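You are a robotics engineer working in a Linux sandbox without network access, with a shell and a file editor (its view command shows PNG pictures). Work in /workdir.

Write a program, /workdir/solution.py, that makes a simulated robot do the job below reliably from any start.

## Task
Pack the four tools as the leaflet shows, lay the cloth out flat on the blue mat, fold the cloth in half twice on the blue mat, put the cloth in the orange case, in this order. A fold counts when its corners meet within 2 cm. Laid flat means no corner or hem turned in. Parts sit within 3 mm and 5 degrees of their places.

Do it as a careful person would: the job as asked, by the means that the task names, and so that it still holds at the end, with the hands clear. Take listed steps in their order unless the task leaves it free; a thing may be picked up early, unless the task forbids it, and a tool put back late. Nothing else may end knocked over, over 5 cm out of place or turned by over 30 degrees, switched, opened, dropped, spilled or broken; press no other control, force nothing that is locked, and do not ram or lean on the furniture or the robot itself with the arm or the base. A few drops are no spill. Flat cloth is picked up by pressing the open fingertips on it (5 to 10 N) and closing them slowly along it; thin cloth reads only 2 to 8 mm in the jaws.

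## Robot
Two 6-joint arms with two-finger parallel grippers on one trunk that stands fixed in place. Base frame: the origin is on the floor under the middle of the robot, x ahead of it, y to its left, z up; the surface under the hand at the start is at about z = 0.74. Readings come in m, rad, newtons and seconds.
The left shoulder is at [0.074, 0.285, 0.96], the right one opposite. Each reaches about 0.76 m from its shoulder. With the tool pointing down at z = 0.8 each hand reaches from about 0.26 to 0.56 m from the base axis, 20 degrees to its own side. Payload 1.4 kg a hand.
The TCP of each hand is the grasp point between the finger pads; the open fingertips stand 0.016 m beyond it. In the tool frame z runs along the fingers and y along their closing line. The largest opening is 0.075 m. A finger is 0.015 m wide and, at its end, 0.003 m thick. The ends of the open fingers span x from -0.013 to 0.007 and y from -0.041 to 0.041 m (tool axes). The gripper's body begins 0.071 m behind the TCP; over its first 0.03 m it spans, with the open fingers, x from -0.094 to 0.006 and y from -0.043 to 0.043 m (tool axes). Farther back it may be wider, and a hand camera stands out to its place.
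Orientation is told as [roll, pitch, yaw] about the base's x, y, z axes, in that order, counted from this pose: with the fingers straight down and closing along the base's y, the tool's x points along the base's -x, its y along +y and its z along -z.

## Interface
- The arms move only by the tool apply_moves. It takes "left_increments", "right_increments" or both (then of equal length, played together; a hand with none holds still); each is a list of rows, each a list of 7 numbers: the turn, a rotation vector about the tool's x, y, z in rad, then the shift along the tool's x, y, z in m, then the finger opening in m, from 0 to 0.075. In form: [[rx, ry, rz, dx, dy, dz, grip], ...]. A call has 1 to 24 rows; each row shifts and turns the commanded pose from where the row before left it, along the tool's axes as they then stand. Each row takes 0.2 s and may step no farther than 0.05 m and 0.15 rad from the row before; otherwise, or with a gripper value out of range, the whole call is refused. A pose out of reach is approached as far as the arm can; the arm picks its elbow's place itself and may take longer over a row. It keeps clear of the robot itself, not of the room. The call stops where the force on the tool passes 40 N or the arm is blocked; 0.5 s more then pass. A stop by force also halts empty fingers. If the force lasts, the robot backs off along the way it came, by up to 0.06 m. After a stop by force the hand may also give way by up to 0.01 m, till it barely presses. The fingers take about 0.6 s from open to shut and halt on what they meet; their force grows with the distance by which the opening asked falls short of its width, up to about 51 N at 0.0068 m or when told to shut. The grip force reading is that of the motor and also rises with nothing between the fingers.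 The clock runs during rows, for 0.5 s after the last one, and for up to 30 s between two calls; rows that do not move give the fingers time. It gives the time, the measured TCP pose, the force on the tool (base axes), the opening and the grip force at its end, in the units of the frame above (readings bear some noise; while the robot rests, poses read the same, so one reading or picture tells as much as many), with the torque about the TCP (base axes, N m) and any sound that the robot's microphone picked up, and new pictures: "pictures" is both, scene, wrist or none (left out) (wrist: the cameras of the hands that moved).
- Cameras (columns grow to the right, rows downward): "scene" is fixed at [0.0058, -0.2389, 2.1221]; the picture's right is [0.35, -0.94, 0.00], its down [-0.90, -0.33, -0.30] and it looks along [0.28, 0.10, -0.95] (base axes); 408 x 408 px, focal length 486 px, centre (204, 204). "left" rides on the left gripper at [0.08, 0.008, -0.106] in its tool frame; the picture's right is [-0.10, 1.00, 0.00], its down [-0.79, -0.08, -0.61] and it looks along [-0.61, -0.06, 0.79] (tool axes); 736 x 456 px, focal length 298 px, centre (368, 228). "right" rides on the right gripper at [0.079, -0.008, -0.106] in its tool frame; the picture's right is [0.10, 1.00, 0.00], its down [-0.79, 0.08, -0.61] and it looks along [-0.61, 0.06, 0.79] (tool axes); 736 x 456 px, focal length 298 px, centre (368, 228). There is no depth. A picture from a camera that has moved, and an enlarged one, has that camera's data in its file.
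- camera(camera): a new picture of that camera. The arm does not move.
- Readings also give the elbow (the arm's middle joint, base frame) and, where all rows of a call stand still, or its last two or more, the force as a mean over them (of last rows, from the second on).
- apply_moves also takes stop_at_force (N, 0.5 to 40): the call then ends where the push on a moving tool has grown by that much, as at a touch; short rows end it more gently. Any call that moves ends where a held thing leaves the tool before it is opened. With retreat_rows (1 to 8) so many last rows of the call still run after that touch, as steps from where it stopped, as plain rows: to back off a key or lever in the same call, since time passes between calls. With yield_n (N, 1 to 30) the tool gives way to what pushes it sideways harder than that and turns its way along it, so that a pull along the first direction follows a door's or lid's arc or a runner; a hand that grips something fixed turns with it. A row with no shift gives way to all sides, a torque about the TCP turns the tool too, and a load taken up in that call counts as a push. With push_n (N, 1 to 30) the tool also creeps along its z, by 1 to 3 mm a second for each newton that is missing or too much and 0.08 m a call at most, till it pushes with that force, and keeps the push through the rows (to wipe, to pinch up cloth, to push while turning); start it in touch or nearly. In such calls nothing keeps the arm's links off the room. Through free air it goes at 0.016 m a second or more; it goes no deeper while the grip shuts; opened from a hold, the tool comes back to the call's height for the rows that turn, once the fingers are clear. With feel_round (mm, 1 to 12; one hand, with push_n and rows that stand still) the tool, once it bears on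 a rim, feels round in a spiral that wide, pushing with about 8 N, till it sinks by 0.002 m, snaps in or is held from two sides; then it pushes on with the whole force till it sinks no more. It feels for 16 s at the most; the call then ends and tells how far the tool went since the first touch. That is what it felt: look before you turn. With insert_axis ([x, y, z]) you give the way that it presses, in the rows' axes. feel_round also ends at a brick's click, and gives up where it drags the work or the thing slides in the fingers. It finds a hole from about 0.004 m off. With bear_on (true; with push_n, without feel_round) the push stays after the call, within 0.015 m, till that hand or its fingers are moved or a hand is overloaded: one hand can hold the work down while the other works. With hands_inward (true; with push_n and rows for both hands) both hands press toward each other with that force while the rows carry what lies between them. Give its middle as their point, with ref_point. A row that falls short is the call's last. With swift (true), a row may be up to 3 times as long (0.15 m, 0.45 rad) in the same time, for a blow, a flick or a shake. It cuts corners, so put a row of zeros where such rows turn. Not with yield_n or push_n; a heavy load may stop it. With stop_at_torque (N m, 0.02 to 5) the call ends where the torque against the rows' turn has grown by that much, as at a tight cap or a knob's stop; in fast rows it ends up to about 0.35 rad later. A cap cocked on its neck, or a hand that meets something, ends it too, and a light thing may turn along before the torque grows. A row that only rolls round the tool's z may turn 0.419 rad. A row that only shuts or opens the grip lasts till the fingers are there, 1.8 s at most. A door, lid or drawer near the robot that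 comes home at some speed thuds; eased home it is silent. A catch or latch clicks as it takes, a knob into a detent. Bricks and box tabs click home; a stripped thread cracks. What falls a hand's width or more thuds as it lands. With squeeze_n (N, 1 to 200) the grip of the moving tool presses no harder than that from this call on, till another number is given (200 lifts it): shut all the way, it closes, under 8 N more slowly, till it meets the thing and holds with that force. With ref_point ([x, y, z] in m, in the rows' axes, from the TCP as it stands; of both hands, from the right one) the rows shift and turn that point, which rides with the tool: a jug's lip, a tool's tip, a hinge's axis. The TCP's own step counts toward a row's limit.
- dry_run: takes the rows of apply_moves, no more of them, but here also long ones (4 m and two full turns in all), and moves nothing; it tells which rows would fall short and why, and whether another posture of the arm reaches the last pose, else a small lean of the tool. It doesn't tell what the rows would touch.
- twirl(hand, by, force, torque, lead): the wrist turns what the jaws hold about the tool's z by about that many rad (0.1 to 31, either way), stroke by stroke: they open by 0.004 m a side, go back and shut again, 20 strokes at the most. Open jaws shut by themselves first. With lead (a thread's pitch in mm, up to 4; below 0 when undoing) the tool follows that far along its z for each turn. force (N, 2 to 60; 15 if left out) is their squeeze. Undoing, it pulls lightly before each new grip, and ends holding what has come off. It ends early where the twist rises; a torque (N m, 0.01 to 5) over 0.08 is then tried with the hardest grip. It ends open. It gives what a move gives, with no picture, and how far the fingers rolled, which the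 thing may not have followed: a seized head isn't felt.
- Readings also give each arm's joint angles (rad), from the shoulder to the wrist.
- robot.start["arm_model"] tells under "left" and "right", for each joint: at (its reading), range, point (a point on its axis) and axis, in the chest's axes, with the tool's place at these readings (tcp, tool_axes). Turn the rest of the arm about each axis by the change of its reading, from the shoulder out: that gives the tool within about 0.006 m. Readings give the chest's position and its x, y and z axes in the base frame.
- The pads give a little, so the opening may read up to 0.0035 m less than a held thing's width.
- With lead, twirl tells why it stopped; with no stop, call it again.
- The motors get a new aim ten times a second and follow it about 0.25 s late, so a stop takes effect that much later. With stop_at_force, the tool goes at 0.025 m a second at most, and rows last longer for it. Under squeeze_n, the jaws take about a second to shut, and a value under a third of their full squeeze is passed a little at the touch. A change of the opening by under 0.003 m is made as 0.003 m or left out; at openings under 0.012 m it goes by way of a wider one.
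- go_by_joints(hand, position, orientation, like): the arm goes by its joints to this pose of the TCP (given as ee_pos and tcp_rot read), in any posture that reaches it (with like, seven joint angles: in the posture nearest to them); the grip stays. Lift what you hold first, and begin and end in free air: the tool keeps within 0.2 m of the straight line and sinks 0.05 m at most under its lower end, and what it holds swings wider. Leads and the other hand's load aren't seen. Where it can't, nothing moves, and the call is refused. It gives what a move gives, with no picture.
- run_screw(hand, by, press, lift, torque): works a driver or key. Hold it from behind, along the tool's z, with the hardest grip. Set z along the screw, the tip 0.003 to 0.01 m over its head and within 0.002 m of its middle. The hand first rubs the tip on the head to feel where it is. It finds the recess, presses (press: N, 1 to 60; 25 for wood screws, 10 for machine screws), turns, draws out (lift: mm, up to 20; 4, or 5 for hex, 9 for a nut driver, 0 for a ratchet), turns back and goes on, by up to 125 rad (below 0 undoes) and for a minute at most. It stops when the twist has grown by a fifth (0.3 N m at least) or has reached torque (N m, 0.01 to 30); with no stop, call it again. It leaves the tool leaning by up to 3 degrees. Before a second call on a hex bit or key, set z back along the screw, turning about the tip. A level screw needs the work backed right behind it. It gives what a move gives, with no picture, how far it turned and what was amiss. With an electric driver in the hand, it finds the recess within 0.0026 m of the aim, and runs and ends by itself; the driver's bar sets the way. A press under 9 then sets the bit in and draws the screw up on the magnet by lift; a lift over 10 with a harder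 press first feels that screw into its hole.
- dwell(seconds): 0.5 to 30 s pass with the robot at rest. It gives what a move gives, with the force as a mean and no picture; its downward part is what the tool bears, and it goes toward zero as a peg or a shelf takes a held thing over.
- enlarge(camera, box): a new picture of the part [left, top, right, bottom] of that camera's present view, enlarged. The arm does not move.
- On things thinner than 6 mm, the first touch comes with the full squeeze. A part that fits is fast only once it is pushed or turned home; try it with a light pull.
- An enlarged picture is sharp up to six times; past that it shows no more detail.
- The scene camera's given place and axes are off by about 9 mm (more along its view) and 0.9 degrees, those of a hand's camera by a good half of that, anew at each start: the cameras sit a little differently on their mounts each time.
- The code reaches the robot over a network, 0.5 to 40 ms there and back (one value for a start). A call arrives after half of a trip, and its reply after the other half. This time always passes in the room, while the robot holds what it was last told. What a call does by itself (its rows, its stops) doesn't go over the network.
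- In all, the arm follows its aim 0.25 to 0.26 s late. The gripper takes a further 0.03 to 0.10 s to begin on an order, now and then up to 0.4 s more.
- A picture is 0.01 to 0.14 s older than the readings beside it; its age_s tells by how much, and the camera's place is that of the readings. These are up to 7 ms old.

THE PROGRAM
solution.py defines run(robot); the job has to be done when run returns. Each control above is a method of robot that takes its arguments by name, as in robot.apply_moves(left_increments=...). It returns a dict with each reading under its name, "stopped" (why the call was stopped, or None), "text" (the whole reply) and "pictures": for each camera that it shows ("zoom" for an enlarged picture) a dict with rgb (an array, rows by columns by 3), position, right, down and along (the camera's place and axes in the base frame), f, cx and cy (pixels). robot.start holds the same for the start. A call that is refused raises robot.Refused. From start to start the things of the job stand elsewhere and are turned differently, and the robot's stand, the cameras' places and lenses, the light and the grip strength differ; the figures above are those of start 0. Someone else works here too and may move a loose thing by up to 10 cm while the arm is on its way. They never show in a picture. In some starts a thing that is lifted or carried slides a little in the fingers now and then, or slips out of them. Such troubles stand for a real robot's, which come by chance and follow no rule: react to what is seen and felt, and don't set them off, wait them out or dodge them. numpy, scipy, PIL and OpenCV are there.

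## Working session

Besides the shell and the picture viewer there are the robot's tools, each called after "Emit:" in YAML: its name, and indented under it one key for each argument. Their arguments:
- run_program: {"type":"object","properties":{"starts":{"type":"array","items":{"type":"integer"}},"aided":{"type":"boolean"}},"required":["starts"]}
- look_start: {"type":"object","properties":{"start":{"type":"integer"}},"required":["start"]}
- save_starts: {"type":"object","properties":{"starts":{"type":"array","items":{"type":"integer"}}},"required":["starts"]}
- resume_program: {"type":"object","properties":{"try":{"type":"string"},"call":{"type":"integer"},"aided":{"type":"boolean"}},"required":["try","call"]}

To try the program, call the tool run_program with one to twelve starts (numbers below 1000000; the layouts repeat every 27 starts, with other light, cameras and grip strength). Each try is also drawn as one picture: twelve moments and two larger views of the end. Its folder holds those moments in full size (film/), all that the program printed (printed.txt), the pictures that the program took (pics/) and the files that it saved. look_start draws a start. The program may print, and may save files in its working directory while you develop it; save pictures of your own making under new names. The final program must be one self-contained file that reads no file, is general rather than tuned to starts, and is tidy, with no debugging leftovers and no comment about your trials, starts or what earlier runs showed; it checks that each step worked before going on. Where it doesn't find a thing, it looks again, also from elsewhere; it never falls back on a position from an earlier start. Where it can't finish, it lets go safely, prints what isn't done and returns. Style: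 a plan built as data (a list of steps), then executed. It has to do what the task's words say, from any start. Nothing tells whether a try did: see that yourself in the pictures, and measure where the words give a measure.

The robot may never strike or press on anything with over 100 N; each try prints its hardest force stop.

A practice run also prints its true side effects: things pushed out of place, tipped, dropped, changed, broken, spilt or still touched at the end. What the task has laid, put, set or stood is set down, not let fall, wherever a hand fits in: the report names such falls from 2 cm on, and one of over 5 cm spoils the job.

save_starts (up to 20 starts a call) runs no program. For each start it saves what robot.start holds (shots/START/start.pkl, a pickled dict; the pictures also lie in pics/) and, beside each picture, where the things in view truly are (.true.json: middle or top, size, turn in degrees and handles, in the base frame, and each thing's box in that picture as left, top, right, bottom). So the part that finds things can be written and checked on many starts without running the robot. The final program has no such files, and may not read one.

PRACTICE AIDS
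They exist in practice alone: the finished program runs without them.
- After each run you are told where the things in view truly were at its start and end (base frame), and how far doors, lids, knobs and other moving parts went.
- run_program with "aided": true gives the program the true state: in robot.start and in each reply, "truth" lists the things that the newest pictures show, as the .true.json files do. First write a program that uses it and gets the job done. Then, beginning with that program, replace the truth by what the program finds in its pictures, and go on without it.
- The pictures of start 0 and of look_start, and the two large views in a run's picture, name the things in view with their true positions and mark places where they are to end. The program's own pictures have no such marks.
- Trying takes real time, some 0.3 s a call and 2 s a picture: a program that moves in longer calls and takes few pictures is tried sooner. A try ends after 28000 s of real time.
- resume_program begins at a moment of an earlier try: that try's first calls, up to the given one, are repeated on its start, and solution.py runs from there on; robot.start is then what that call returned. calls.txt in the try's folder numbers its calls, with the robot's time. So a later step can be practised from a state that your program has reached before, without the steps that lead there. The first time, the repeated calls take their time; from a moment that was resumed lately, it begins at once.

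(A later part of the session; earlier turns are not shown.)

```bash
cd /workdir/dev && cat src/60_sheet.py src/75_fold.py x0.py e15.py src/05_dbg.py
```

```text
# ------------------------------------------------------- the cloth's outline

CLOTH = 0.308


class Corner:
    """A convex point of the cloth's outline; its flaw is below one if it looks like a free corner."""

    def __init__(self, sheet, index):
        self.index, self.point = index, sheet.rim[index]
        self.stretches = [sheet.stretch(index, way) for way in (1, -1)]
        self.lengths = [norm(stretch[-1] - stretch[0]) for stretch in self.stretches]
        self.inward = unit(sum(unit(sheet.walk(index, way, 0.03)[-1] - self.point) for way in (1, -1)))
        fits = [self.fitted([sheet.walk(index, way, reach)[3:] for way in (1, -1)]) for reach in (0.045, 0.08)]
        self.flaw, self.angle, self.apex = min(fits, key=lambda fit: fit[0])

    def fitted(self, arms):
        ways = np.array([unit(arm[len(arm) // 2:].mean(0) - arm[:len(arm) // 2].mean(0)) for arm in arms])
        angle = np.arccos(np.clip(ways[0] @ ways[1], -1, 1))
        gaps = [normal @ (arm.mean(0) - self.point) for normal, arm in zip(left_of(ways), arms)]
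        apex = self.point + np.linalg.lstsq(left_of(ways), gaps, rcond=0.1)[0]
        bluntness = (self.point - apex) @ self.inward
        flaws = (angle - np.pi / 2) / 0.4, max(bluntness - 0.003, 0) / 0.008, max(0.06 - min(self.lengths), 0) / 0.03
        return np.linalg.norm(flaws), angle, apex


class Sheet:
    """The patch of the table that the cloth covers in all of some views; its rim runs anticlockwise."""

    CELL, RIM_STEP = 0.0015, 0.002
    ORIGIN, CELLS = np.array([0.15, -0.62]), (920, 420)

    def __init__(self, views, level=MAT_Z + 0.002):
        rows, columns = np.indices(self.CELLS)
        grid = at(self.ORIGIN + self.CELL * np.dstack([columns, rows]), level)
        cloth, self.bare = np.zeros(self.CELLS, bool), np.zeros(self.CELLS, bool)
        for view in views:
            pixels = view.pixels(grid)
            inside = ((pixels > 1) & (pixels < view.size - 2)).all(-1)
            pixels = pixels[inside]
            free, yellow = view.free(pixels), is_cloth(view.rgb)
            cloth[inside] |= free & (view.sample(yellow, pixels) > 0.5)
            self.bare[inside] |= free & (view.sample(~yellow & ~is_yellowish(view.rgb), pixels) > 0.5)
        found = patches(grown(grown(cloth & ~self.bare, -1), 1), 0.002 / self.CELL ** 2)
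        if not found:
            raise Trouble("the cloth is not in view")
        self.views, self.mask = views, ndimage.binary_fill_holes(found[0])
        self.area = self.mask.sum() * self.CELL ** 2
        inside, outside = (cv2.distanceTransform(m.astype(np.uint8), cv2.DIST_L2, 5) for m in (self.mask, ~self.mask))
        self.depths = (inside - outside) * self.CELL
        self.hidden = self.spots(grown(self.mask, 3) & grown(~cloth & ~self.bare & ~self.mask, -1))
        rim = ndimage.gaussian_filter1d(outline(self.mask)[0][::-1] * self.CELL + self.ORIGIN, 1.2, 0, mode="wrap")
        run = np.r_[0, np.cumsum(norm(np.diff(rim, axis=0)))]
        self.rim = np.array([np.interp(np.arange(0, run[-1], self.RIM_STEP), run, x) for x in rim.T]).T
        self.middle = self.spots(self.mask).mean(0)
        DBG.dump("sheet", dict(rim=self.rim, views=[getattr(v, "n", 0) for v in views], hidden=self.hidden))  #dbg

    def spots(self, mask):
        return self.ORIGIN + self.CELL * np.argwhere(mask)[:, ::-1]

    def depth(self, points):
        """How far points lie inside the rim."""
        cells = (np.asarray(points) - self.ORIGIN) / self.CELL
        return ndimage.map_coordinates(self.depths, [cells[..., 1], cells[..., 0]], order=1, mode="nearest")

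    def walk(self, index, way, length):
        return self.rim[(index + way * np.arange(int(length / self.RIM_STEP))) % len(self.rim)]

    def stretch(self, index, way):
        """The rim from a point on, for as long as it runs straight."""
        points = self.walk(index, way, 1.25 * CLOTH)
        offsets = points - points[0]
        chords = unit(offsets)
        strays = np.abs(np.tril(left_of(chords) @ offsets.T)).max(1)
        bent = np.flatnonzero(strays > 0.008 + 0.03 * norm(offsets))
        if not len(bent):
            return points
        last = np.abs(offsets[:bent[0]] @ left_of(chords[bent[0]])).argmax()
        return points[:max(last, bent[0] - 20, 2) + 1]

    def corners(self):
        back, ahead = (unit(np.roll(self.rim, k, 0) - self.rim) for k in (9, -9))
        turn = np.arctan2((left_of(-back) * ahead).sum(1), (-back * ahead).sum(1))
        peaks = (turn == ndimage.maximum_filter1d(turn, 21, mode="wrap")) & (turn > 0.6)
        return [Corner(self, index) for index in np.flatnonzero(peaks)]

    def footing(self, tips, sideways, reach):
        """The least shift that puts fingertips, lying along sideways, wholly on the cloth."""
        ends = np.vstack([tips + 0.007 * sideways, tips - 0.007 * sideways])
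        shifts = box(*[np.arange(-reach, reach + 1e-6, 0.002)] * 2, (0,))[:, :2]
        depth = self.depth(ends + shifts[:, None]).min(1)
        return shifts[(norm(shifts) + 6 * np.maximum(0.006 - depth, 0)).argmin()]

    def frame(self, ahead=(1.0, 0.0)):
        """The corners of the least rectangle around the rim, anticlockwise from the near right one, facing ahead."""
        points = cv2.boxPoints(cv2.minAreaRect((self.rim * 1000).astype(np.float32))) / 1000.0
        offsets = points - points.mean(0)
        return points[np.argsort(wrap(bearing(offsets) - bearing(ahead)))]

    def differs(self, view, near, radius=0.06):
        """Whether a new view shows the cloth elsewhere around a spot."""
        points = near + box(*[np.linspace(-radius, radius, 25)] * 2, (0,))[:, :2]
        depth, pixels = self.depth(points), view.pixels(at(points, MAT_Z))
        inside = view.free(pixels) & (depth > 0.006)
        return (inside & (view.sample(is_cloth(view.rgb), pixels) < 0.5)).sum() > max(5, 0.2 * inside.sum())


# ------------------------------------------------ folding and stowing the cloth

SLANT = along(np.radians(55))


def fold_once(rig, sheet):
    """Lift the cloth by its middle line and lay it down doubled, slanted so that both hands get at its short middle line."""
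    near_right, far_right, far_left, near_left = sheet.frame()
    middles = {"right": (near_right + far_right) / 2, "left": (near_left + far_left) / 2}
    across = unit(middles["left"] - middles["right"])
    take_cloth(rig, sheet, [Pinch(hand, middles[hand] - 0.018 * SIDE[hand] * across - 0.005 * left_of(across), left_of(across),
                                  -2 * SIDE[hand] * across, play=0.1, leeway=0.0) for hand in SIDE], exactly=True)
    half = (np.abs(left_of(SLANT)) / 2 + SLANT / 4) * CLOTH
    site = site_on_mat(rig, [0.385, 0.02 + rig.mat[1] / 3], half)
    lay_out(rig, CLOTH / 2 - 0.015, site + (CLOTH / 4 - 0.015) * SLANT, SLANT, left_of(SLANT), slack=-0.004, floor=0.008)
    topple_ridge(rig, SIDE, SLANT)
    return watch_mat(rig)


def edge_is_up(view, spot, inward):
    """Whether the mat shows where the cloth's edge lay."""
    points = spot + np.array([a * inward + b * left_of(inward) for a in (0.004, 0.008, 0.012) for b in (-0.005, 0, 0.005)])
    share = view.sample(is_yellowish(view.rgb), view.pixels(at(points, MAT_Z))).mean()
    DBG.log("edge yellow", share)  #dbg
    return share < 0.5


def fold_again(rig, sheet):
    """Lift the doubled cloth by its short middle line. A pinch takes one layer, so the open edge's lower one is bared."""
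    frame = sheet.frame(SLANT)
    open_edge, crease = (frame[0] + frame[3]) / 2, (frame[1] + frame[2]) / 2
    inward = unit(crease - open_edge)
    open_edge = open_edge - min(sheet.depth([open_edge])[0], 0) * inward
    for attempt in range(4):
        if attempt:
            stroke_cloth(rig, sheet, [Pinch("right", open_edge + 0.03 * inward, -left_of(inward), 2 * inward, play=0.1, leeway=0.0, tilt=0.3)],
                         0.024 * inward, 0.046, force=4.5)
            rig.look("right", learn=False)  #dbg
        pinches = [Pinch("right", open_edge + (0.016 if attempt else 0.012) * inward, left_of(inward), 2 * inward, play=0.1, leeway=0.0, tilt=0.4),
                   Pinch("left", crease - 0.016 * inward, left_of(inward), -0.5 * inward, play=0.1, leeway=0.0)]
        try:
            take_cloth(rig, sheet, pinches, PINCH_TRIES[:1], exactly=True)
            if edge_is_up(rig.look("right", learn=False), open_edge, inward):
                break
        except Trouble as trouble:
            DBG.log("TROUBLE", trouble, where(trouble))  #dbg
            rig.look("right", learn=False)  #dbg
        unpinch(rig)
    else:
        raise Trouble("the lower layer could not be pinched")
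    DBG.checkpoint()  #dbg
    site = site_on_mat(rig, [0.38, -0.02], CLOTH / 4 + 0.02)
    lay_out(rig, CLOTH / 2 - 0.015, site + (CLOTH / 4 - 0.015) * AHEAD, AHEAD, left_of(AHEAD), slack=-0.004, floor=0.012)
    for hand in SIDE: rig.look(hand, learn=False)  #dbg
    topple_ridge(rig, SIDE, AHEAD)
    return watch_mat(rig)


def unpinch(rig, width=0.044):
    """Set pinched ridges down and spread them again."""
    poses = {hand: arm.pressing(arm.pose[0] + (MAT_Z + 0.004 - arm.tip[2]) * UP, arm.pose[1], 5.0)
             for hand, arm in rig.arms.items() if arm.holding}
    if poses:
        rig.trace([{hand: (*pose, None) for hand, pose in poses.items()}], step=0.015)
        rig.trace([{hand: (*pose, width) for hand, pose in poses.items()}], rows=5, rest=1)
        rig.shift(poses, 0.035 * UP)


def stow_cloth(rig, sheet, middle):
    """Push the folded cloth's spine up into a ridge, which takes all layers, and lay the cloth in the case."""
    frame = sheet.frame()
    spine, inward = frame[1:3].mean(0), left_of(unit(frame[2] - frame[1]))
    spine = spine - min(sheet.depth([spine])[0], 0) * inward
    rig.park("left")
    take_cloth(rig, sheet, [Pinch("right", spine - 0.017 * inward, inward, -2 * left_of(inward), from_side=True, play=0.1, leeway=0.0)],
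               ((0.052, 7.0), (0.06, 8.5)), exactly=True)
    rig.look("right", learn=False)  #dbg
    arm, way, depth = rig.arms["right"], -left_of(AHEAD), CLOTH / 2 - 0.018
    heading, tip = attitude(arm.pose[1])[0], arm.tip
    last = heading + wrap(bearing(way) - bearing(-inward))
    carry_cloth(rig, [{"right": stop} for stop in (
        (tip + at(0.3 * depth * inward, 0.5 * depth), heading), (at(tip[:2] + 0.5 * depth * inward, MAT_Z + depth + 0.06), heading))], step=0.025, rest=1)
    rig.survey("left", [arm.tip, arm.tip - depth * UP], (0.25, 0.35), upright=-0.5); DBG.cloth("packet hung")  #dbg
    rig.look("right", learn=False)  #dbg
    carry_cloth(rig, [{"right": (at(middle - 0.13 * way, MAT_Z + depth + 0.06), last)}], step=0.025, rest=2)
    carry_cloth(rig, [{"right": (at(middle + y * way, MAT_Z + z), last)} for y, z in (
        (-0.085, depth + 0.035), (-0.075, depth), (-0.02, 0.58 * depth), (0.035, 0.03), (0.052, 0.016))], step=0.018)
    rig.look("right", learn=False); DBG.cloth("in case")  #dbg
    rig.shift(["right"], at(0.01 * way, 0.0), grip=0.022, rows=4, rest=1)
    rig.shift(["right"], at(0.008 * way, 0.008), at(0.008 * way, 0.08), step=0.018)
    DBG.cloth("stowed")  #dbg


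import glob as _glob
def cached(rig,robot):
    for f in sorted(_glob.glob('/workdir/runs/*/calib*.pkl'))[::-1]+_glob.glob('/workdir/runs/011_start*/state0028.pkl'):
        st=_thaw(_pickle.load(open(f,'rb')))
        if np.allclose(st['scene']['position'],robot.start['pictures']['scene']['position']):
            for h,a in rig.arms.items():
                for k in('model','spread','sightings'): setattr(a,k,st['arms'][h][k])
            rig.mat=st['rig']['mat'];DBG.truth.update({**st['truth'],**DBG.truth});return True
def find_state(robot):
    best=None
    for f in sorted(_glob.glob('/workdir/runs/*/state*.pkl'))[::-1][:600]:
        st=_pickle.load(open(f,'rb'))
        d=sum(norm(st['arms'][h]['reading'][0]-robot.start[h+'_ee_pos']) for h in SIDE)+abs(st.get('t',robot.start['time_s'])-robot.start['time_s'])*0.002
        if d<0.003 and (best is None or d<best[0]): best=d,f
    print(best[1][-32:]);return DBG.resume(robot,best[1])
def resync(rig):
    for h,a in rig.arms.items():
        p,R=a.reading;r=rig.robot.go_by_joints(hand=h,position=[float(x) for x in p],orientation=[float(x) for x in Rotation.from_matrix(R@DOWN).as_euler('xyz')]);a.command=(p,R);a.read(r)
def blocks(rig):
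    rig.blocks.pop('case',None);T=DBG.truth;l=T['case leaflet'];rig.blocks['leaflet']=Block([*l['centre'][:2],np.radians(l['yaw']+90)],(0.0965,0.21),1.005,lean=0.4)
    c=np.array(T['service case']['centre'][:2])
    for k,(d,h) in enumerate((((0,.104),(.143,.002)),((0,-.104),(.143,.002)),((-.141,0),(.002,.106)),((.104,0),(.039,.106)))): rig.blocks['case%d'%k]=Block([*(c+d),0],h,0.776)
    rig.blocks['packed']=Block([c[0]+0.102,c[1],0],(0.026,0.095),0.85)
    rig.blocks['tray']=Block([rig.mat[0]+0.02,rig.mat[1]+0.585,0],(0.085,0.065),0.77)
    rig.blocks.pop('tools',None)
    for n,r,t in(('screen spray',0.018,0.847),('module puller',0.03,0.805),('dusting brush',0.021,0.83),('pocket torch',0.014,0.825)):
        if n in T: rig.blocks[n]=Block([*T[n]['centre'][:2],0],(0,0),t,radius=r)
VIEWS=[[0.41, 0.04, 0.9, 0.27, 0.5, -0.08],[0.35, 0.15, 0.9, 1.16, 0.52, 0.67],[0.36, 0.34, 0.89, -0.09, -0.21, 0.6],[0.3, 0.19, 0.95, 1.44, -0.1, 0.42],[0.5, 0.26, 0.95, 0.73, 0.24, 0.95],[0.39, 0.3, 0.9, 1.43, 0.63, -0.62]]
def park0(rig,h): rig.park(h)
def calibrate0(rig,robot,hands=('right','left')):
    rig.mat=m=find_mat([View(robot.start['pictures'][c]) for c in('scene','left','right')])
    if DBG.truth: rig.mat=m=np.r_[DBG.truth['blue mat']['top'][:2],0]
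    for h in SIDE: rig.look(h)
    park0(rig,'left')
    for h in hands:
        s=SIDE[h]
        for c in VIEWS:
            rig.travel({h:([c[0]+0.5*(m[0]-0.41),m[1]*0.8+s*c[1],c[2]],aim(-s*c[3],c[4],0,-s*c[5]),None)},rest=1)
            rig.look(h)
        if h!=hands[-1]: park0(rig,h)
    DBG.dump('calib',dict(arms={h:vars(a) for h,a in rig.arms.items()},rig=dict(mat=rig.mat),truth=DBG.truth,scene=dict(position=DBG.scene['position'])))
def run(robot):
    rig=Rig(robot)
    if not cached(rig,robot): calibrate0(rig,robot)
    else: park0(rig,'left');park0(rig,'right')
    blocks(rig)
    sheet=spread_cloth(rig);DBG.log('FLAT');DBG.cloth('flat')
    sheet=fold_once(rig,sheet);DBG.cloth('once');DBG.checkpoint()
    sheet=fold_again(rig,sheet);DBG.cloth('twice');DBG.checkpoint()
    stow_cloth(rig,sheet,np.array(DBG.truth['service case']['centre'][:2])-[0.037,0])
    rig.survey('right',patch_of_table(np.array(DBG.truth['service case']['centre'][:2])-[0.037,0],0.1,0.1),(0.2,0.3),upright=2)
    a=rig.arms['left'];rig.park('left');p0=a.reading[0]
    for d in(1,-1):
        r=rig.robot.apply_moves(left_increments=[[0,0,0,*map(float,a.command[1].T@[0,0,0.04*d]),0.0]]*3,pictures='none');a.read(r);DBG.log('short test',a.reading[0]-p0)
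np.set_printoptions(legacy='1.25',suppress=True,linewidth=200)
import pickle as _pickle, time as _time, json as _json
def _freeze(o):
    if isinstance(o,dict): return {k:_freeze(v) for k,v in o.items()}
    if type(o) in(list,tuple): return type(o)(_freeze(v) for v in o)
    if globals().get(type(o).__name__) is type(o) and hasattr(o,'__dict__'): return {'__cls__':type(o).__name__,**_freeze(vars(o))}
    return o
def _thaw(o):
    if isinstance(o,dict):
        d={k:_thaw(v) for k,v in o.items()}
        if '__cls__' in d:
            c=globals()[d.pop('__cls__')];x=c.__new__(c);vars(x).update(d);return x
        return d
    if type(o) in(list,tuple): return type(o)(_thaw(v) for v in o)
    return o
class _Proxy:
    def __init__(s,r): s._r=r; s.start=r.start; s.Refused=r.Refused
    def __getattr__(s,n):
        f=getattr(s._r,n)
        def g(**k):
            t=_time.time(); r=f(**k); DBG.n+=1; DBG.real+=_time.time()-t
            if r.get('truth'):
                for x in r['truth']: DBG.truth[x['name']]=x
            if 'time_s' in r: DBG.t=r['time_s']
            odd=[f'{a}: {r[a]}' for a in r if 'out of reach' in a or 'sound' in a or 'heard' in a]
            if r.get('stopped'): odd.append('STOP '+r['stopped'])
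            if odd and n!='dry_run': DBG.log('!!',*odd)
            return r
        return g
class _Dbg:
    f=None;n=0;t=0;real=0;truth={};k=0;t0=_time.time()
    def start(s,rig):
        s.rig=rig; s.raw=rig.robot; s.scene=getattr(s,'scene',None) or rig.robot.start['pictures']['scene']; rig.robot=_Proxy(rig.robot); s.f=open('dbg.txt','w')
        for x in rig.robot.start.get('truth') or []: s.truth[x['name']]=x
    def log(s,*a):
        print(f'[{s.n} {s.t:.0f}s {_time.time()-s.t0:.0f}r]',*a,file=s.f,flush=True)
    def view(s,hand,v,pic):
        a=s.rig.arms.get(hand)
        d=dict(hand=hand,n=s.n,p=v.p,R=v.R,f=v.f,centre=v.centre,gain=v.gain,mat=s.rig.mat,truth=dict(s.truth))
        if a: d.update(pose=a.pose,lens=a.lens(),opening=a.opening,q=a.q,model=a.model,poses={h:(b.pose,b.opening) for h,b in s.rig.arms.items()})
        _pickle.dump(d,open(f'v{s.n:04d}.pkl','wb')); v.n=s.n
    def cloth(s,tag):
        c=s.truth.get('cloth')
        if c: s.log('cloth',tag,(np.array(c['own_corners'])*1000).round().astype(int).tolist(),c['lies_open'],c['top_z'])
    def image(s,name,im):
        cv2.imwrite(f'd{s.n:04d}_{name}.jpg',np.clip(im,0,255).astype(np.uint8)[...,::-1] if im.ndim==3 else np.clip(im,0,255).astype(np.uint8),[cv2.IMWRITE_JPEG_QUALITY,90])
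    def dump(s,name,obj): _pickle.dump(_freeze(obj),open(f'{name}{s.n:04d}.pkl','wb'))
    def checkpoint(s,**extra):
        s.rig.robot.dwell(seconds=0.5)
        st=dict(arms={h:vars(a) for h,a in s.rig.arms.items()},rig={k:v for k,v in vars(s.rig).items() if k not in('robot','arms','reply')},n=s.n,t=s.t,extra=extra,truth=s.truth,scene=dict(position=s.scene['position']))
        _pickle.dump(_freeze(st),open(f'state{s.n:04d}.pkl','wb')); s.log('checkpoint',s.n,*extra)
    def resume(s,robot,path):
        st=_thaw(_pickle.load(open(path,'rb')));rig=Rig.__new__(Rig);vars(rig).update(st['rig']);rig.robot=robot;rig.reply=robot.start;rig.arms={}
        for h,d in st['arms'].items(): rig.arms[h]=Arm.__new__(Arm);vars(rig.arms[h]).update(d)
        s.truth=st['truth'];s.n=st['n'];s.scene=st['scene'];s.start(rig)
        return rig,st['extra']
DBG=_Dbg()

def _guard(f):
    def run(robot):
        try: f(robot)
        except Exception as e:
            import traceback;DBG.log(traceback.format_exc());print('EXC',repr(e)[:100],[x.lineno for x in traceback.extract_tb(e.__traceback__)])
    return run
def where(e):
    import traceback;return [f'{x.name}:{x.lineno}' for x in traceback.extract_tb(e.__traceback__)][1:]
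```

```bash
cd /workdir/dev && cat src/20_vision.py tools.py mock.py build.py
```

```text
# ---------------------------------------------------------------- pictures

class View:
    """A picture with the best known pose of its camera."""

    def __init__(self, picture, gain=None):
        rgb = picture["rgb"].astype(np.float32)
        self.gain = white_balance(rgb) if gain is None else gain
        self.rgb = cv2.GaussianBlur(rgb * self.gain, (0, 0), 0.7)
        self.size = np.array(rgb.shape[1::-1])
        self.f = float(picture["f"])
        self.centre = np.array([picture["cx"], picture["cy"]], float) - 0.5
        self.p = np.array(picture["position"], float)
        self.R = Rotation.from_matrix(np.array([picture[k] for k in ("right", "down", "along")]).T).as_matrix()
        self.blocked = np.zeros(rgb.shape[:2], bool)

    def pixels(self, points):
        x = (np.asarray(points) - self.p) @ self.R
        return self.f * x[..., :2] / np.maximum(x[..., 2:], 1e-3) + self.centre

    def sight(self, pixels):
        """Lines of sight in the camera's axes, with a depth of one."""
        return at((np.asarray(pixels, float) - self.centre) / self.f, 1.0)

    def on_level(self, pixels, z):
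        rays = self.sight(pixels) @ self.R.T
        return self.p + rays * ((z - self.p[2]) / np.minimum(rays[..., 2], -1e-3))[..., None]

    def sample(self, image, pixels, outside=0.0):
        where = [pixels[..., 1], pixels[..., 0]]
        if image.ndim == 3:
            return np.stack([self.sample(image[..., k], pixels, outside) for k in range(image.shape[2])], -1)
        return ndimage.map_coordinates(image.view(np.uint8) if image.dtype == bool else image, where,
                                       output=np.float32, order=1, cval=outside)

    def free(self, pixels):
        return self.sample(self.blocked, pixels, 1.0) < 0.01

    def shadow(self, solids):
        """The mask of the pixels that convex solids cover."""
        mask = np.zeros(self.size[::-1], np.uint8)
        for solid in solids:
            depth = (solid - self.p) @ self.R[:, 2] - 0.005
            front, back = np.flatnonzero(depth > 0), np.flatnonzero(depth <= 0)
            cuts = [solid[i] + (solid[j] - solid[i]) * depth[i] / (depth[i] - depth[j]) for i in front for j in back]
            if len(front):
                corners = np.clip(self.pixels(np.vstack([solid[front]] + cuts)), -3e4, 3e4)
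                cv2.fillConvexPoly(mask, cv2.convexHull(np.round(corners).astype(np.int32)), 1)
        return mask > 0

    def shift(self, twist):
        self.p = self.p + twist[:3]
        self.R = exp_rot(twist[3:]) @ self.R


def white_balance(rgb):
    """Channel gains that make the table and the walls a neutral grey."""
    px = rgb[::4, ::4].reshape(-1, 3)
    px = px[(px.min(1) > 60) & (px.max(1) < 245)]
    gain = np.ones(3, np.float32)
    for spread in (0.3, 0.15):
        scaled = px * gain
        grey = px[np.ptp(scaled, axis=1) < spread * scaled.max(1)]
        if len(grey) > 50:
            gain = 1 / np.median(grey / grey.mean(1, keepdims=True), 0)
    return gain.astype(np.float32)


def contrast(a, b):
    return (a - b) / (a + b + 10)


def is_mat(rgb):
    r, g, b = np.moveaxis(rgb, -1, 0)
    return (contrast(b, r) > 0.22) & (contrast(g, r) > 0.09) & (b > 40)


def is_table(rgb):
    return (rgb.min(-1) > 62) & (np.ptp(rgb, axis=-1) < 0.22 * rgb.max(-1))


def is_cloth(rgb):
    r, g, b = np.moveaxis(rgb, -1, 0)
    return (contrast(g, b) > 0.2) & (g > 0.72 * r) & (g < 1.15 * r)


def is_yellowish(rgb):
    r, g, b = np.moveaxis(rgb, -1, 0)
    return (g > 1.5 * b) & (g > 0.6 * r)


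def is_orange(rgb):
    r, g, b = np.moveaxis(rgb, -1, 0)
    return (contrast(r, b) > 0.25) & (g < 0.7 * r) & (g - b > 0.14 * (r - b))


def grown(mask, pixels):
    """A mask grown by so many pixels, or shrunk if they are below zero."""
    size = 2 * int(round(abs(pixels))) + 1
    disc = cv2.getStructuringElement(cv2.MORPH_ELLIPSE, (size, size))
    return (cv2.dilate if pixels > 0 else cv2.erode)(mask.astype(np.uint8), disc) > 0


def patches(mask, least):
    """The connected patches of a mask with at least so many pixels, largest first."""
    count, labels, stats, _ = cv2.connectedComponentsWithStats(mask.astype(np.uint8))
    order = sorted(range(1, count), key=lambda i: -stats[i, 4])
    return [labels == i for i in order if stats[i, 4] >= least]


def outline(mask, step=1):
    """Outer boundary pixels of a mask and their outward normals."""
    contours, _ = cv2.findContours(mask.astype(np.uint8), cv2.RETR_EXTERNAL, cv2.CHAIN_APPROX_NONE)
    if not contours:
        return np.zeros((0, 2)), np.zeros((0, 2))
    points = np.vstack([c[::step, 0] for c in contours])
    soft = cv2.GaussianBlur(mask.astype(np.float32), (0, 0), 2.5)
    slope = np.dstack([cv2.Sobel(soft, cv2.CV_32F, 1, 0), cv2.Sobel(soft, cv2.CV_32F, 0, 1)])
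    return points.astype(float), -unit(slope[points[:, 1], points[:, 0]])


def steepest(profiles, offsets):
    """Where along each profile its values fall fastest, and by how much they fall there."""
    fall = profiles[:, :-1] - profiles[:, 1:]
    middles = (offsets[:-1] + offsets[1:]) / 2
    near = np.abs(middles - middles[fall.argmax(1)][:, None]) <= 4 * (offsets[1] - offsets[0])
    weights = np.maximum(fall - 0.3 * fall.max(1, keepdims=True), 0) * near
    return weights @ middles / (weights.sum(1) + 1e-9), (fall * near).sum(1)


def mat_border(view):
    """Pixels where the mat meets the bare table, and their outward normals."""
    mask = sum(patches(is_mat(view.rgb) & ~view.blocked, 600), np.zeros(view.blocked.shape, int))
    points, normals = outline(mask, 3)
    offsets = np.arange(-5, 5.1, 0.5)
    line = points[:, None] + offsets[:, None] * normals[:, None]
    colours = view.sample(view.rgb, line)
    good = is_table(colours[:, -3:].mean(1)) & view.free(line).all(1)
    shift, _ = steepest(colours[..., 2] - colours[..., 0], offsets)
    return (points + shift[:, None] * normals)[good], normals[good]


def border_on_table(view, border):
    points, normals = border
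    spots = view.on_level(points, MAT_Z)[:, :2]
    ahead = view.on_level(points + left_of(normals), MAT_Z)[:, :2]
    return spots, left_of(unit(ahead - spots))


def find_mat(views):
    """The mat's rough pose (x, y, yaw), or None if too little of its border is in view."""
    spots, normals = map(np.vstack, zip(*[border_on_table(v, mat_border(v)) for v in views]))
    near = norm(spots) < 1.0
    spots, normals = spots[near], normals[near]
    if len(spots) < 40:
        return None
    yaw = np.angle(np.exp(4j * np.arctan2(normals[:, 1], normals[:, 0])).sum()) / 4
    middle = []
    for axis, half in zip((along(yaw), left_of(along(yaw))), MAT_HALF):
        facing = normals @ axis
        votes = (spots @ axis - np.sign(facing) * half)[np.abs(facing) > 0.97]
        if len(votes) < 15:
            return None
        support = (np.abs(votes - votes[:, None]) < 0.02).sum(1)
        middle.append(np.median(votes[np.abs(votes - votes[support.argmax()]) < 0.05]))
    return np.r_[place((0, 0, yaw), middle), yaw]


def line_misfit(view, sights, starts, ends):
    """Distances (px) of lines of sight from projected edges, and their slopes by the camera's twist."""
    plane = np.cross(starts - view.p, ends - view.p)
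    scale = view.f / norm((plane @ view.R)[:, :2])
    rays = sights @ view.R.T
    slopes = np.hstack([np.cross(rays, ends - starts), np.cross(rays, plane)])
    return (plane * rays).sum(1) * scale, slopes * scale[:, None]


def register(view, mat, spread):
    """Move a view's camera till the mat's border fits; spread is the covariance of its pose before.

    Returns the information matrix and the gradient that the border gives, or None.
    """
    border = mat_border(view)
    if len(border[0]) < 25:
        return None
    corners = at(place(mat, rectangle(MAT_HALF)), MAT_Z)
    outward = -left_of(unit(np.roll(corners, -1, 0) - corners)[:, :2])
    sights = view.sight(border[0])
    prior, moved, before = np.linalg.inv(spread), np.zeros(6), (view.p, view.R)
    first = 3 * view.f * np.sqrt(np.trace(spread[3:, 3:]))
    for scale in np.r_[np.geomspace(max(first / 2, 2), 1, 8), 1, 1]:
        spots, normals = border_on_table(view, border)
        side = (normals @ outward.T).argmax(1)
        misfit, slopes = line_misfit(view, sights, corners[side], corners[(side + 1) % 4])
        weights = ((normals * outward[side]).sum(1) > 0.9) / (1 + (misfit / scale) ** 2) ** 2 / (1.5 * scale) ** 2
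        information, gradient = slopes.T @ (slopes * weights[:, None]), slopes.T @ (weights * misfit)
        step = -np.linalg.solve(information + prior, gradient + prior @ moved)
        view.shift(step)
        moved += step
    if (np.abs(misfit) < 1).sum() < max(25, 0.4 * len(misfit)) or moved @ prior @ moved > 60:
        view.p, view.R = before
        return None
    return information, gradient + information @ step


import glob,pickle,json,os,re,sys
from sol import *
from mont import mont
np.set_printoptions(precision=3,suppress=True,linewidth=160)
def rundir(r): return r if r.startswith('/') else '/workdir/runs/'+r.replace('_s','_start').replace('starttart','start')
def picfile(run,n):
    ns=viewnums(run);f=sorted(glob.glob(f'{rundir(run)}/pics/*.png'),key=lambda x:int(os.path.basename(x).split('_')[0]));return f[len(f)-len(ns)+ns.index(n)]
def viewnums(run): return sorted(int(x[-8:-4]) for x in glob.glob(f'{rundir(run)}/v????.pkl'))
def raw(run,n): return cv2.imread(picfile(run,n))
def getview(run,n):
    d=pickle.load(open(f'{rundir(run)}/v{n:04d}.pkl','rb'));f=picfile(run,n);j=json.load(open(f[:-4]+'.json'));j['rgb']=cv2.imread(f)[:,:,::-1]
    v=View(j,d['gain']);v.p,v.R=d['p'],d['R'];v.d=d;v.n=n
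    return v
def show(ims,cols,name='m1',scale=1):
    o=mont([np.clip(i,0,255).astype(np.uint8) for i in ims],cols)
    if scale!=1: o=cv2.resize(o,None,fx=scale,fy=scale,interpolation=cv2.INTER_AREA if scale<1 else cv2.INTER_CUBIC)
    cv2.imwrite(f'/workdir/dev/{name}.png',o)
def ortho(v,x0,x1,y0,y1,z,res):
    X,Y=np.meshgrid(np.arange(x1,x0,-res),np.arange(y1,y0,-res),indexing='ij')
    return v.sample(v.rgb,v.pixels(at(np.dstack([X,Y]),z)))[...,::-1].copy()
def fit(im,w=736,h=456):
    s=min(w/im.shape[1],h/im.shape[0]);im=cv2.resize(im,None,fx=s,fy=s,interpolation=cv2.INTER_AREA if s<1 else cv2.INTER_CUBIC)
    return cv2.copyMakeBorder(im,0,max(0,h-im.shape[0]),0,max(0,w-im.shape[1]),0)[:h,:w]
def checkpoints(run): return sorted(int(x[-8:-4]) for x in glob.glob(f'{rundir(run)}/state????.pkl'))
def topview(run,n,c=None,half=0.26,res=0.0013,z=0.745):
    v=getview(run,n);t=v.d['truth'].get('cloth');c=v.d['mat'] if c is None else c
    im=np.ascontiguousarray(ortho(v,c[0]-half,c[0]+half,c[1]-half,c[1]+half,z,res))
    if t:
        for k,p in enumerate(t['own_corners']): u=(int((c[1]+half-p[1])/res),int((c[0]+half-p[0])/res));cv2.circle(im,u,2,(0,0,255),-1);cv2.putText(im,str(k),u,0,0.5,(0,0,255),1)
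    cv2.putText(im,f'{run[-7:]} {n}',(2,14),0,0.5,(255,255,255),1);return im
def log(run,pat='.',skip='register|travel|viewp|settle',w=190):
    for l in open(rundir(run)+'/dbg.txt').read().splitlines():
        if re.search(pat,l) and not re.search(skip,l):
            l=re.sub(r'\[(\d+) \d+s \d+r\]',r'\1',l).replace(', ',' ').replace("'",'').replace('stopped in row','').replace('; the commanded pose is now the measured one','');l=re.sub(r' +',' ',l);l=re.sub(r'(?<!\d)0\.','.',l);print(l[:w])
DBG.dump=lambda *a:None
DBG.log=lambda *a:None
def fullview(run,n):
    v=getview(run,n);d=v.d;h=d['hand'];sol=[]
    for k,((p,R),o) in d['poses'].items():
        sol+=[s@R.T+p for s in finger_solids(o)+HAND_BODY+HAND_CAMERA*(k!=h)]
    v.blocked=grown(v.shadow(sol+[PLATFORM]),v.f/45);return v
def drawsheet(run,S,n,c=None,half=0.26,res=0.0019,corners=True):
    c=S.middle if c is None else c;im=topview(run,n,c,half,res)
    px=lambda p:np.round(np.c_[(c[1]+half-np.atleast_2d(p)[:,1])/res,(c[0]+half-np.atleast_2d(p)[:,0])/res]).astype(np.int32)
    cv2.polylines(im,[px(S.rim)],True,(0,0,0),1)
    for u in px(S.hidden) if len(S.hidden) else []: cv2.circle(im,tuple(u),1,(255,0,255))
    for k in S.corners() if corners else []:
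        u=px(k.point)[0];good=k.flaw<1;cv2.circle(im,tuple(u),4,(0,255,0) if good else (255,255,255),1)
        if k.flaw<2: cv2.putText(im,f'{k.flaw:.1f}',tuple(u+[4,12]),0,0.4,(255,255,255),1)
        if good:
            for s in k.stretches: cv2.line(im,tuple(u),tuple(px(s[-1])[0]),(0,255,0),1)
    return im
def sheets(run): return sorted(int(x[-8:-4]) for x in glob.glob(f'{rundir(run)}/sheet????.pkl'))
def sheetpic(run,n,half=0.26,res=0.0019,k=-1):
    d=pickle.load(open(f'{rundir(run)}/sheet{n:04d}.pkl','rb'));V=[fullview(run,i) for i in d['views']]
    return drawsheet(run,Sheet(V),d['views'][k],half=half,res=res)
def finalsheets(run):
    S=sheets(run);C=checkpoints(run);return [S[0] if len(S)<2 or S[1]-S[0]>6 else S[1]]+[max(s for s in S if s<c) for c in C]
def seqpics(run,n=8,half=0.26,res=0.0024):
    ims=[]
    for s in finalsheets(run)[:n]:
        try: ims.append(sheetpic(run,s,half,res))
        except Exception as e: print(run,s,e)
    return ims+[ims[0]*0]*(n-len(ims))
def brief(run):
    o=[]
    for l in open(rundir(run)+'/dbg.txt'):
        if not l.startswith('['): continue
        n=l[1:].split()[0];l=l.split('] ',1)[-1].strip()
        if l.startswith('PINCH'): o.append('P'+''.join(m[0]+('+' if float(m[1])>0.0006 else '-') for m in re.findall(r"'(l|r)\w+': \(([\d.]+)",l)))
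        elif l.startswith('hem'): o.append(l[4:])
        elif l.startswith('span'): o.append(l[:9])
        elif l.startswith('TROUB'): o.append(l[8:].split('[')[0])
        elif l.startswith('checkp'): o.append(f'|{n}|')
        elif l.startswith('!!'): o.append('!'+('slip' if 'left the tool' in l else 'arm' if 'other arm' in l else 'far' if 'out of reach' in l else l[3:60]))
    print(run[-7:],' '.join(o))
def brief(run):
    o=[]
    for l in open(rundir(run)+'/dbg.txt'):
        if not l.startswith('['): continue
        n=l[1:].split()[0];l=l.split('] ',1)[-1].strip()
        if l.startswith('PINCH'): o.append('P'+''.join(m[0]+('+' if float(m[1])>0.0006 else '-') for m in re.findall(r"'(l|r)\w+': \(([\d.]+)",l)))
        elif l.startswith('edge ['): o.append('E'+('+' if l.endswith(' 1.0') else '-'))
        elif l.startswith('apex'): o.append('apex'+l.split()[1][1:])
        elif l.startswith('cloth rel'): o.append('r'+l.split()[-2][1:])
        elif l.startswith('cloth stro'): o.append('s'+l.split()[-2][1:])
        elif l.startswith('TROUB'): o.append(l[8:].split('[')[0].replace('the ',''))
        elif l.startswith('checkp'): o.append(f'|{n}|')
        elif l.startswith('FLAT'): o.append('FLAT')
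        elif l.startswith('!!'): o.append('!'+('slip' if 'left the tool' in l else 'arm' if 'other arm' in l else 'far' if 'out of reach' in l else l[3:60]))
    print(run[-7:],' '.join(o))
def runs(k): return sorted((os.path.basename(x) for x in glob.glob(f'/workdir/runs/{k:03d}_*')),key=lambda x:int(x.split('start')[1]))
def seg(r,a,b,w=200,skip='register|viewp|settle|travel'):
    print('---',r)
    for l in open(rundir(r)+'/dbg.txt').read().splitlines():
        m=re.match(r'\[(\d+) \d+s \d+r\] (.*)',l)
        if m and a<=int(m[1])<=b and not re.match(skip,m[2]):
            print(m[1],re.sub(r'(?<!\d)0\.','.',re.sub(' +',' ',m[2].replace(', ',' ').replace("'",'')))[:w])
"""Kinematic stand-in: perfect tracking, flat-shaded pictures. Only for catching slips in the code."""
import sys,os,pickle,glob,json,runpy,time,copy
import numpy as np,cv2
from scipy.spatial.transform import Rotation
import sol as S
def truths(n):
    T={}
    for f in glob.glob(f'/workdir/shots/{n}/pics/*.true.json'):
        j=json.load(open(f));j=j if isinstance(j,list) else j.get('things',j)
        for x in j: T[x['name']]=x
    m=T['blue mat']['top']
    T.setdefault('case leaflet',dict(name='case leaflet',centre=[m[0]+0.34,m[1],0.87],yaw=-90))
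    T.setdefault('service case',dict(name='service case',centre=[m[0]-0.035,m[1]-0.335,0.758],yaw=-90))
    return T
class Refused(Exception): pass
class Mock:
    Refused=Refused
    def __init__(s,n,aided=True):
        s.start=pickle.load(open(f'/workdir/shots/{n}/start.pkl','rb'));s.T=truths(n);s.t=0;s.aided=aided
        s.arm={h:S.Arm(h,s.start) for h in S.SIDE};s.cmd={h:s.arm[h].reading for h in S.SIDE};s.w={h:0.075 for h in S.SIDE};s.extra=None
        if aided: s.start['truth']=list(s.T.values())
    def pose(s,h):
        p,R=s.cmd[h];a=s.arm[h]
        if len(getattr(s,'held',{}))==2 and s.w['left']==s.w['right']==0:
            d=s.cmd[S.OTHER[h]][0]-p;p=p+S.unit(d)*max(S.norm(d)-0.29,0)/2
        q=S.inverse(h,p,R)
        for _ in range(4):
            tp,tR,pts,ax=a.true_pose(q);tip=tp+0.016*tR[:,2]
            if tip[2]>=0.7415: break
            J=np.cross(ax,tip-pts)[:,2];q=q+J/S.STIFFNESS*(0.742-tip[2])/(J*J/S.STIFFNESS).sum()
        return S.forward(h,q)[:2]
    def reply(s):
        r=dict(stopped=None,time_s=s.t,text='',pictures={})
        if s.aided: r['truth']=list(s.T.values())
        for h in s.cmd:
            p,R=s.pose(h);q=S.inverse(h,p,R)
            r.update({h+'_ee_pos':list(p),h+'_tcp_rot':list(Rotation.from_matrix(R@S.DOWN).as_euler('xyz')),h+'_contact_force':[0,0,0],h+'_opening':max(s.w[h],0.002),h+'_grip_force':0,h+'_wrist_torque':[0,0,0],h+'_joint angles':list(np.insert(q,2,0))})
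        return r
    def apply_moves(s,left_increments=None,right_increments=None,**k):
        if left_increments and right_increments: assert len(left_increments)==len(right_increments)
        f=3 if k.get('swift') else 1
        for h,rows in(('left',left_increments),('right',right_increments)):
            if rows is None: continue
            assert 1<=len(rows)<=24;json.dumps(rows);json.dumps(k)
            for r in rows:
                assert S.norm(np.array(r[:3]))<=0.15*f and S.norm(np.array(r[3:6]))<=0.05*f and 0<=r[6]<=0.075,r
                p,R=s.cmd[h];s.cmd[h]=(p+R@r[3:6],R@S.exp_rot(r[:3]));s.w[h]=r[6]
                if S.joint_room(S.inverse(h,*s.cmd[h]))<-0.01: print('MOCK: out of reach',h,np.round(s.cmd[h][0],3))
        s.cloth()
        s.t+=0.5+0.2*len(left_increments or right_increments)
        return s.reply()
    def cloth(s):
        r=s.reply();[a.read(r) for a in s.arm.values()];tip={h:s.arm[h].tip for h in S.SIDE};st=s.__dict__.setdefault('held',{})
        if 'cloth' not in s.T or os.environ.get('RECT'): return
        def put(c): s.T['cloth']=dict(s.T['cloth'],own_corners=S.at(np.array(c),0.744).tolist())
        C=np.array(s.T['cloth']['own_corners'])[:,:2];gone=[h for h in st if s.w[h]>0]
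        for h in S.SIDE:
            if s.w[h]==0 and tip[h][2]<0.76 and h not in st: st[h]=[tip[h],0]
            if h in st: st[h][1]=max(st[h][1],tip[h][2]);s.top=max(getattr(s,'top',0),tip[h][2])
        if list(st)==['left'] and s.w['left']==0 and st['left'][1]>1.1 and tip['left'][2]<0.8: put(tip['left'][:2]+[[0,0],[-0.03,-0.27],[-0.1,-0.31],[-0.14,-0.24]]) if not getattr(s,'drawn',0) else 0;s.drawn=1
        if len(st)==2 and 0.002<s.w['left']<0.005: pass
        if s.w['left']==s.w['right']==0.004 and tip['left'][2]<0.75: put((C.min(0)+C.max(0))/2+S.rectangle([0.154,0.154]))
        if gone:
            mid=sum(tip[h] for h in gone)[:2]/len(gone);d=mid-sum(st[h][0] for h in gone)[:2]/len(gone);lo,hi=C.min(0),C.max(0);c=(lo+hi)/2
            ln=S.unit((tip['left']-tip['right'])[:2]);rect=lambda m,w,hf:put(S.place([*m,S.bearing(w)],S.rectangle(hf)))
            if gone==['right'] and 'left' in st and st['left'][1]>1.1 and st['right'][1]>0.9:
                put([tip['left'][:2],tip['right'][:2],*[(tip['left']+tip['right'])[:2]/2+[0.2,e] for e in(0,0.001)]]);del st['right'];return
            if len(gone)==2 and st['left'][1]>1.0: put(mid+S.rectangle([0.145,0.154])+[0.135 if mid[0]<0.4 else -0.135,0])
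            elif len(gone)==2 and st['left'][1]<0.8: pass
            elif len(gone)==2 and st['left'][1]>0.9: w=-S.left_of(ln);rect(mid-0.065*w,w,[0.077,0.154 if S.norm(tip['left']-tip['right'])>0.2 else 0.077])
            elif gone==['right'] and st['right'][1]>0.9: put(np.array(s.T['service case']['centre'][:2])+[-0.037,0]+S.rectangle([0.075,0.075]))
            st.clear()
    def go_by_joints(s,hand,position,orientation):
        s.cmd[hand]=(np.array(position),Rotation.from_euler('xyz',orientation).as_matrix()@S.DOWN);return s.reply()
    def dry_run(s,**k): json.dumps(k);return dict(text='ok')
    def dwell(s,seconds): s.t+=seconds;return s.reply()
    def render(s,h,win=None):
        if h=='scene': return s.start['pictures']['scene']
        a=s.arm[h];a.read(s.reply());p,R,_=a.camera(a.q,a.travel);f,cx,cy=297.6,368,228
        if win is not None: k=736/(win[2]-win[0]);f,cx,cy=f*k,(cx-win[0])*k,(cy-win[1])*k
        pic=dict(rgb=np.full((456,736,3),150,np.uint8),f=f,cx=cx,cy=cy,position=p,right=R[:,0],down=R[:,1],along=R[:,2]);v=S.View(pic,1.0);im=pic['rgb']
        im[v.shadow([S.at(S.rectangle(S.MAT_HALF)+s.T['blue mat']['top'][:2],S.MAT_Z)])]=(40,90,160)
        if 'cloth' in s.T: im[v.shadow([np.array(s.T['cloth']['own_corners'])])]=(200,180,40)
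        if s.w[h]==0 and 0.76<a.tip[2]<0.78: im[v.shadow([S.at(a.tip[:2]+S.rectangle([0.02,0.02]),S.MAT_Z)])]=(40,90,160)
        if s.extra: s.extra(v,im)
        im[v.shadow(a.solids(False))]=50
        return pic
    def camera(s,camera): return dict(pictures={camera:s.render(camera)})
    def enlarge(s,camera,box): return dict(pictures={'zoom':s.render(camera,box)})
def mock_of(n):
    if ':' not in n: return Mock(int(n))
    r,c=n.split(':');m=Mock(int(r.split('start')[1]));st=pickle.load(open(f'/workdir/runs/{r}/state{int(c):04d}.pkl','rb'));m.T.update(st['truth'])
    for h,d in st['arms'].items(): m.cmd[h]=d['command'];m.w[h]=d['grip'];m.arm[h].model=d['model'];m.start[h+'_ee_pos']=d['reading'][0]
    if os.environ.get('RECT'): x0,x1,y0,y1=map(float,os.environ['RECT'].split(','));m.T['cloth']=dict(m.T['cloth'],own_corners=[[x0,y0,.744],[x1,y0,.744],[x1,y1,.744],[x0,y1,.744]])
    m.start['time_s']=m.t=st.get('t',0);m.start['truth']=list(m.T.values());return m
if __name__=='__main__':
    os.makedirs('/tmp/mock',exist_ok=True);os.chdir('/tmp/mock')
    for n in sys.argv[1:]:
        for f in glob.glob('/tmp/mock/*'): os.remove(f)
        t=time.time();m=mock_of(n);runpy.run_path('/workdir/solution.py')['run'](m);print(n,'sim',round(m.t),'cpu',round(time.time()-t))
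import sys,glob,re
args=[a for a in sys.argv[1:] if not a.startswith('-')]
final='--final' in sys.argv
parts=[p for p in sorted(glob.glob('/workdir/dev/src/*.py')) if '05_dbg' not in p]
src=''.join(open(p).read() for p in parts)
if final: src=''.join(l for l in src.splitlines(True) if not l.rstrip().endswith('#dbg')).rstrip()+'\n'
else:
    src=src.replace('\nTABLE_Z =','\n'+open('/workdir/dev/src/05_dbg.py').read()+'\nTABLE_Z =',1)
    open('/workdir/dev/sol.py','w').write(src)
    for a in args: src+='\n'+open('/workdir/dev/'+a).read()
if not final and '--lib' not in sys.argv: src+='\nrun=_guard(run)\n'
compile(src,'solution.py','exec')
if '--lib' not in sys.argv: open('/workdir/solution.py','w').write(src)
```

```bash
cd /workdir/runs && grep -h '!!' 025_*/dbg.txt 021_*/dbg.txt | sed 's/^\[[^]]*\] //' | cut -c1-260 | sed 's/[0-9.]\+/N/g' | sort | uniq -c | sort -rn | head -20; grep -h 'out of reach' 025_*/dbg.txt | head -5 | cut -c1-330; cd ../dev; cat q6.py; ls /tmp/sheets.pkl
```

```text
     53 !! left hand out of reach, approached as far as the arm can: row N (row N: the arm would meet the other arm; short by N m and N rad)
     42 !! left hand out of reach, approached as far as the arm can: row N (row N: the arm would meet the robot's body; short by N m and N rad)
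     24 !! STOP stopped in row N (left hand): the held thing left the tool; the commanded pose is now the measured one
     22 !! right hand out of reach, approached as far as the arm can: row N (row N: the arm would meet the other arm; short by N m and N rad)
     21 !! right hand out of reach, approached as far as the arm can: row N (row N: the arm would meet the robot's body; short by N m and N rad)
     19 !! left hand out of reach, approached as far as the arm can: row N (row N: the arm would meet the other arm; short by N m and N rad) right hand out of reach, approached as far as the arm can: row N (row N: the arm would meet the other arm; short by N
     16 !! STOP stopped in row N (right hand): the held thing left the tool; the commanded pose is now the measured one
      9 !! left hand out of reach, approached as far as the arm can: row N (row N: the arm would meet the robot's body; short by N m and N rad) right hand out of reach, approached as far as the arm can: row N (row N: the arm would meet the robot's body; short 
      9 !! STOP stopped in row N (left hand): the arm was blocked (arm near the other arm); the commanded pose is now the measured one
      8 !! left hand out of reach, approached as far as the arm can: row N (row N: joint N at its end (N is at the shoulder); short by N m and N rad)
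      4 !! right hand out of reach, approached as far as the arm can: row N (row N: joint N at its end (N is at the shoulder); short by N m and N rad)
      3 !! left hand out of reach, approached as far as the arm can: row N (row N: the arm would meet the robot's body; short by N m and N rad) right hand out of reach, approached as far as the arm can: row N (row N: the arm would meet the robot's body; short b
      2 !! left hand out of reach, approached as far as the arm can: row N (row N: the arm would meet the other arm; short by N m and N rad) STOP stopped in row N (left hand): the arm was blocked (arm near the other arm); the commanded pose is now the measured
      2 !! left hand out of reach, approached as far as the arm can: row N (row N: the arm can't take that pose from this posture; short by N m and N rad)
      2 !! STOP stopped in row N (right hand): the force on the tool passed its limit at N N (the readings are from after the stop); the commanded pose is now the measured one
      1 !! right hand out of reach, approached as far as the arm can: row N (row N: the arm would meet the robot's body; short by N m and N rad) STOP stopped in row N (left hand): the force on the tool passed its limit at N N (the readings are from after the s
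      1 !! right hand out of reach, approached as far as the arm can: row N (row N: the arm would meet the other arm; short by N m and N rad) STOP stopped in row N (left hand): the held thing left the tool; the commanded pose is now the measured one
      1 !! left hand out of reach, approached as far as the arm can: row N (row N: the arm would meet the robot's body; short by N m and N rad) right hand out of reach, approached as far as the arm can: row N (row N: the arm would meet the robot's body; short by
      1 !! left hand out of reach, approached as far as the arm can: row N (row N: the arm would meet the robot's body; short by N m and N rad) STOP stopped in row N (left hand): the arm was blocked (arm near the robot's body); the commanded pose is now the meas
      1 !! left hand out of reach, approached as far as the arm can: row N (row N: the arm would meet the other arm; short by N m and N rad) right hand out of reach, approached as far as the arm can: row N (row N: the arm would meet the other arm; short by N 
[38 71s 410r] !! right hand out of reach, approached as far as the arm can: row 7 (row 7: the arm would meet the other arm; short by 0.011 m and 0.017 rad)
[102 181s 668r] !! right hand out of reach, approached as far as the arm can: row 6 (row 6: the arm would meet the robot's body; short by 0.008 m and 0.017 rad)
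[103 182s 670r] !! left hand out of reach, approached as far as the arm can: row 1 (row 1: the arm would meet the robot's body; short by 0.01 m and 0.035 rad) right hand out of reach, approached as far as the arm can: row 1 (row 1: the arm would meet the robot's body; short by 0.009 m and 0.035 rad)
[104 183s 673r] !! left hand out of reach, approached as far as the arm can: row 1 (row 1: the arm would meet the robot's body; short by 0.013 m and 0.035 rad) right hand out of reach, approached as far as the arm can: row 1 (row 1: the arm would meet the robot's body; short by 0.01 m and 0.035 rad)
[105 184s 676r] !! right hand out of reach, approached as far as the arm can: row 1 (row 1: the arm would meet the robot's body; short by 0.014 m and 0.017 rad)
from tools import *
out=[]
for k in (21,25):
  for r in runs(k):
    S=sheets(r)
    for c in checkpoints(r):
        s=max([x for x in S if x<c],default=None)
        if s is None or c-s>2: continue
        d=pickle.load(open(f'{rundir(r)}/sheet{s:04d}.pkl','rb'));st=pickle.load(open(f'{rundir(r)}/state{c:04d}.pkl','rb'))
        if 'trailing' not in st['extra']: continue
        sh=Sheet([fullview(r,i) for i in d['views']]);sh.views=None;del sh.bare,sh.mask;sh.depths=sh.depths.astype(np.float16)
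        out.append((r,c,sh,st['truth']['cloth'],st['extra']['trailing'],st['rig']['mat']))
pickle.dump(out,open('/tmp/sheets.pkl','wb'));print(len(out))
/tmp/sheets.pkl
```

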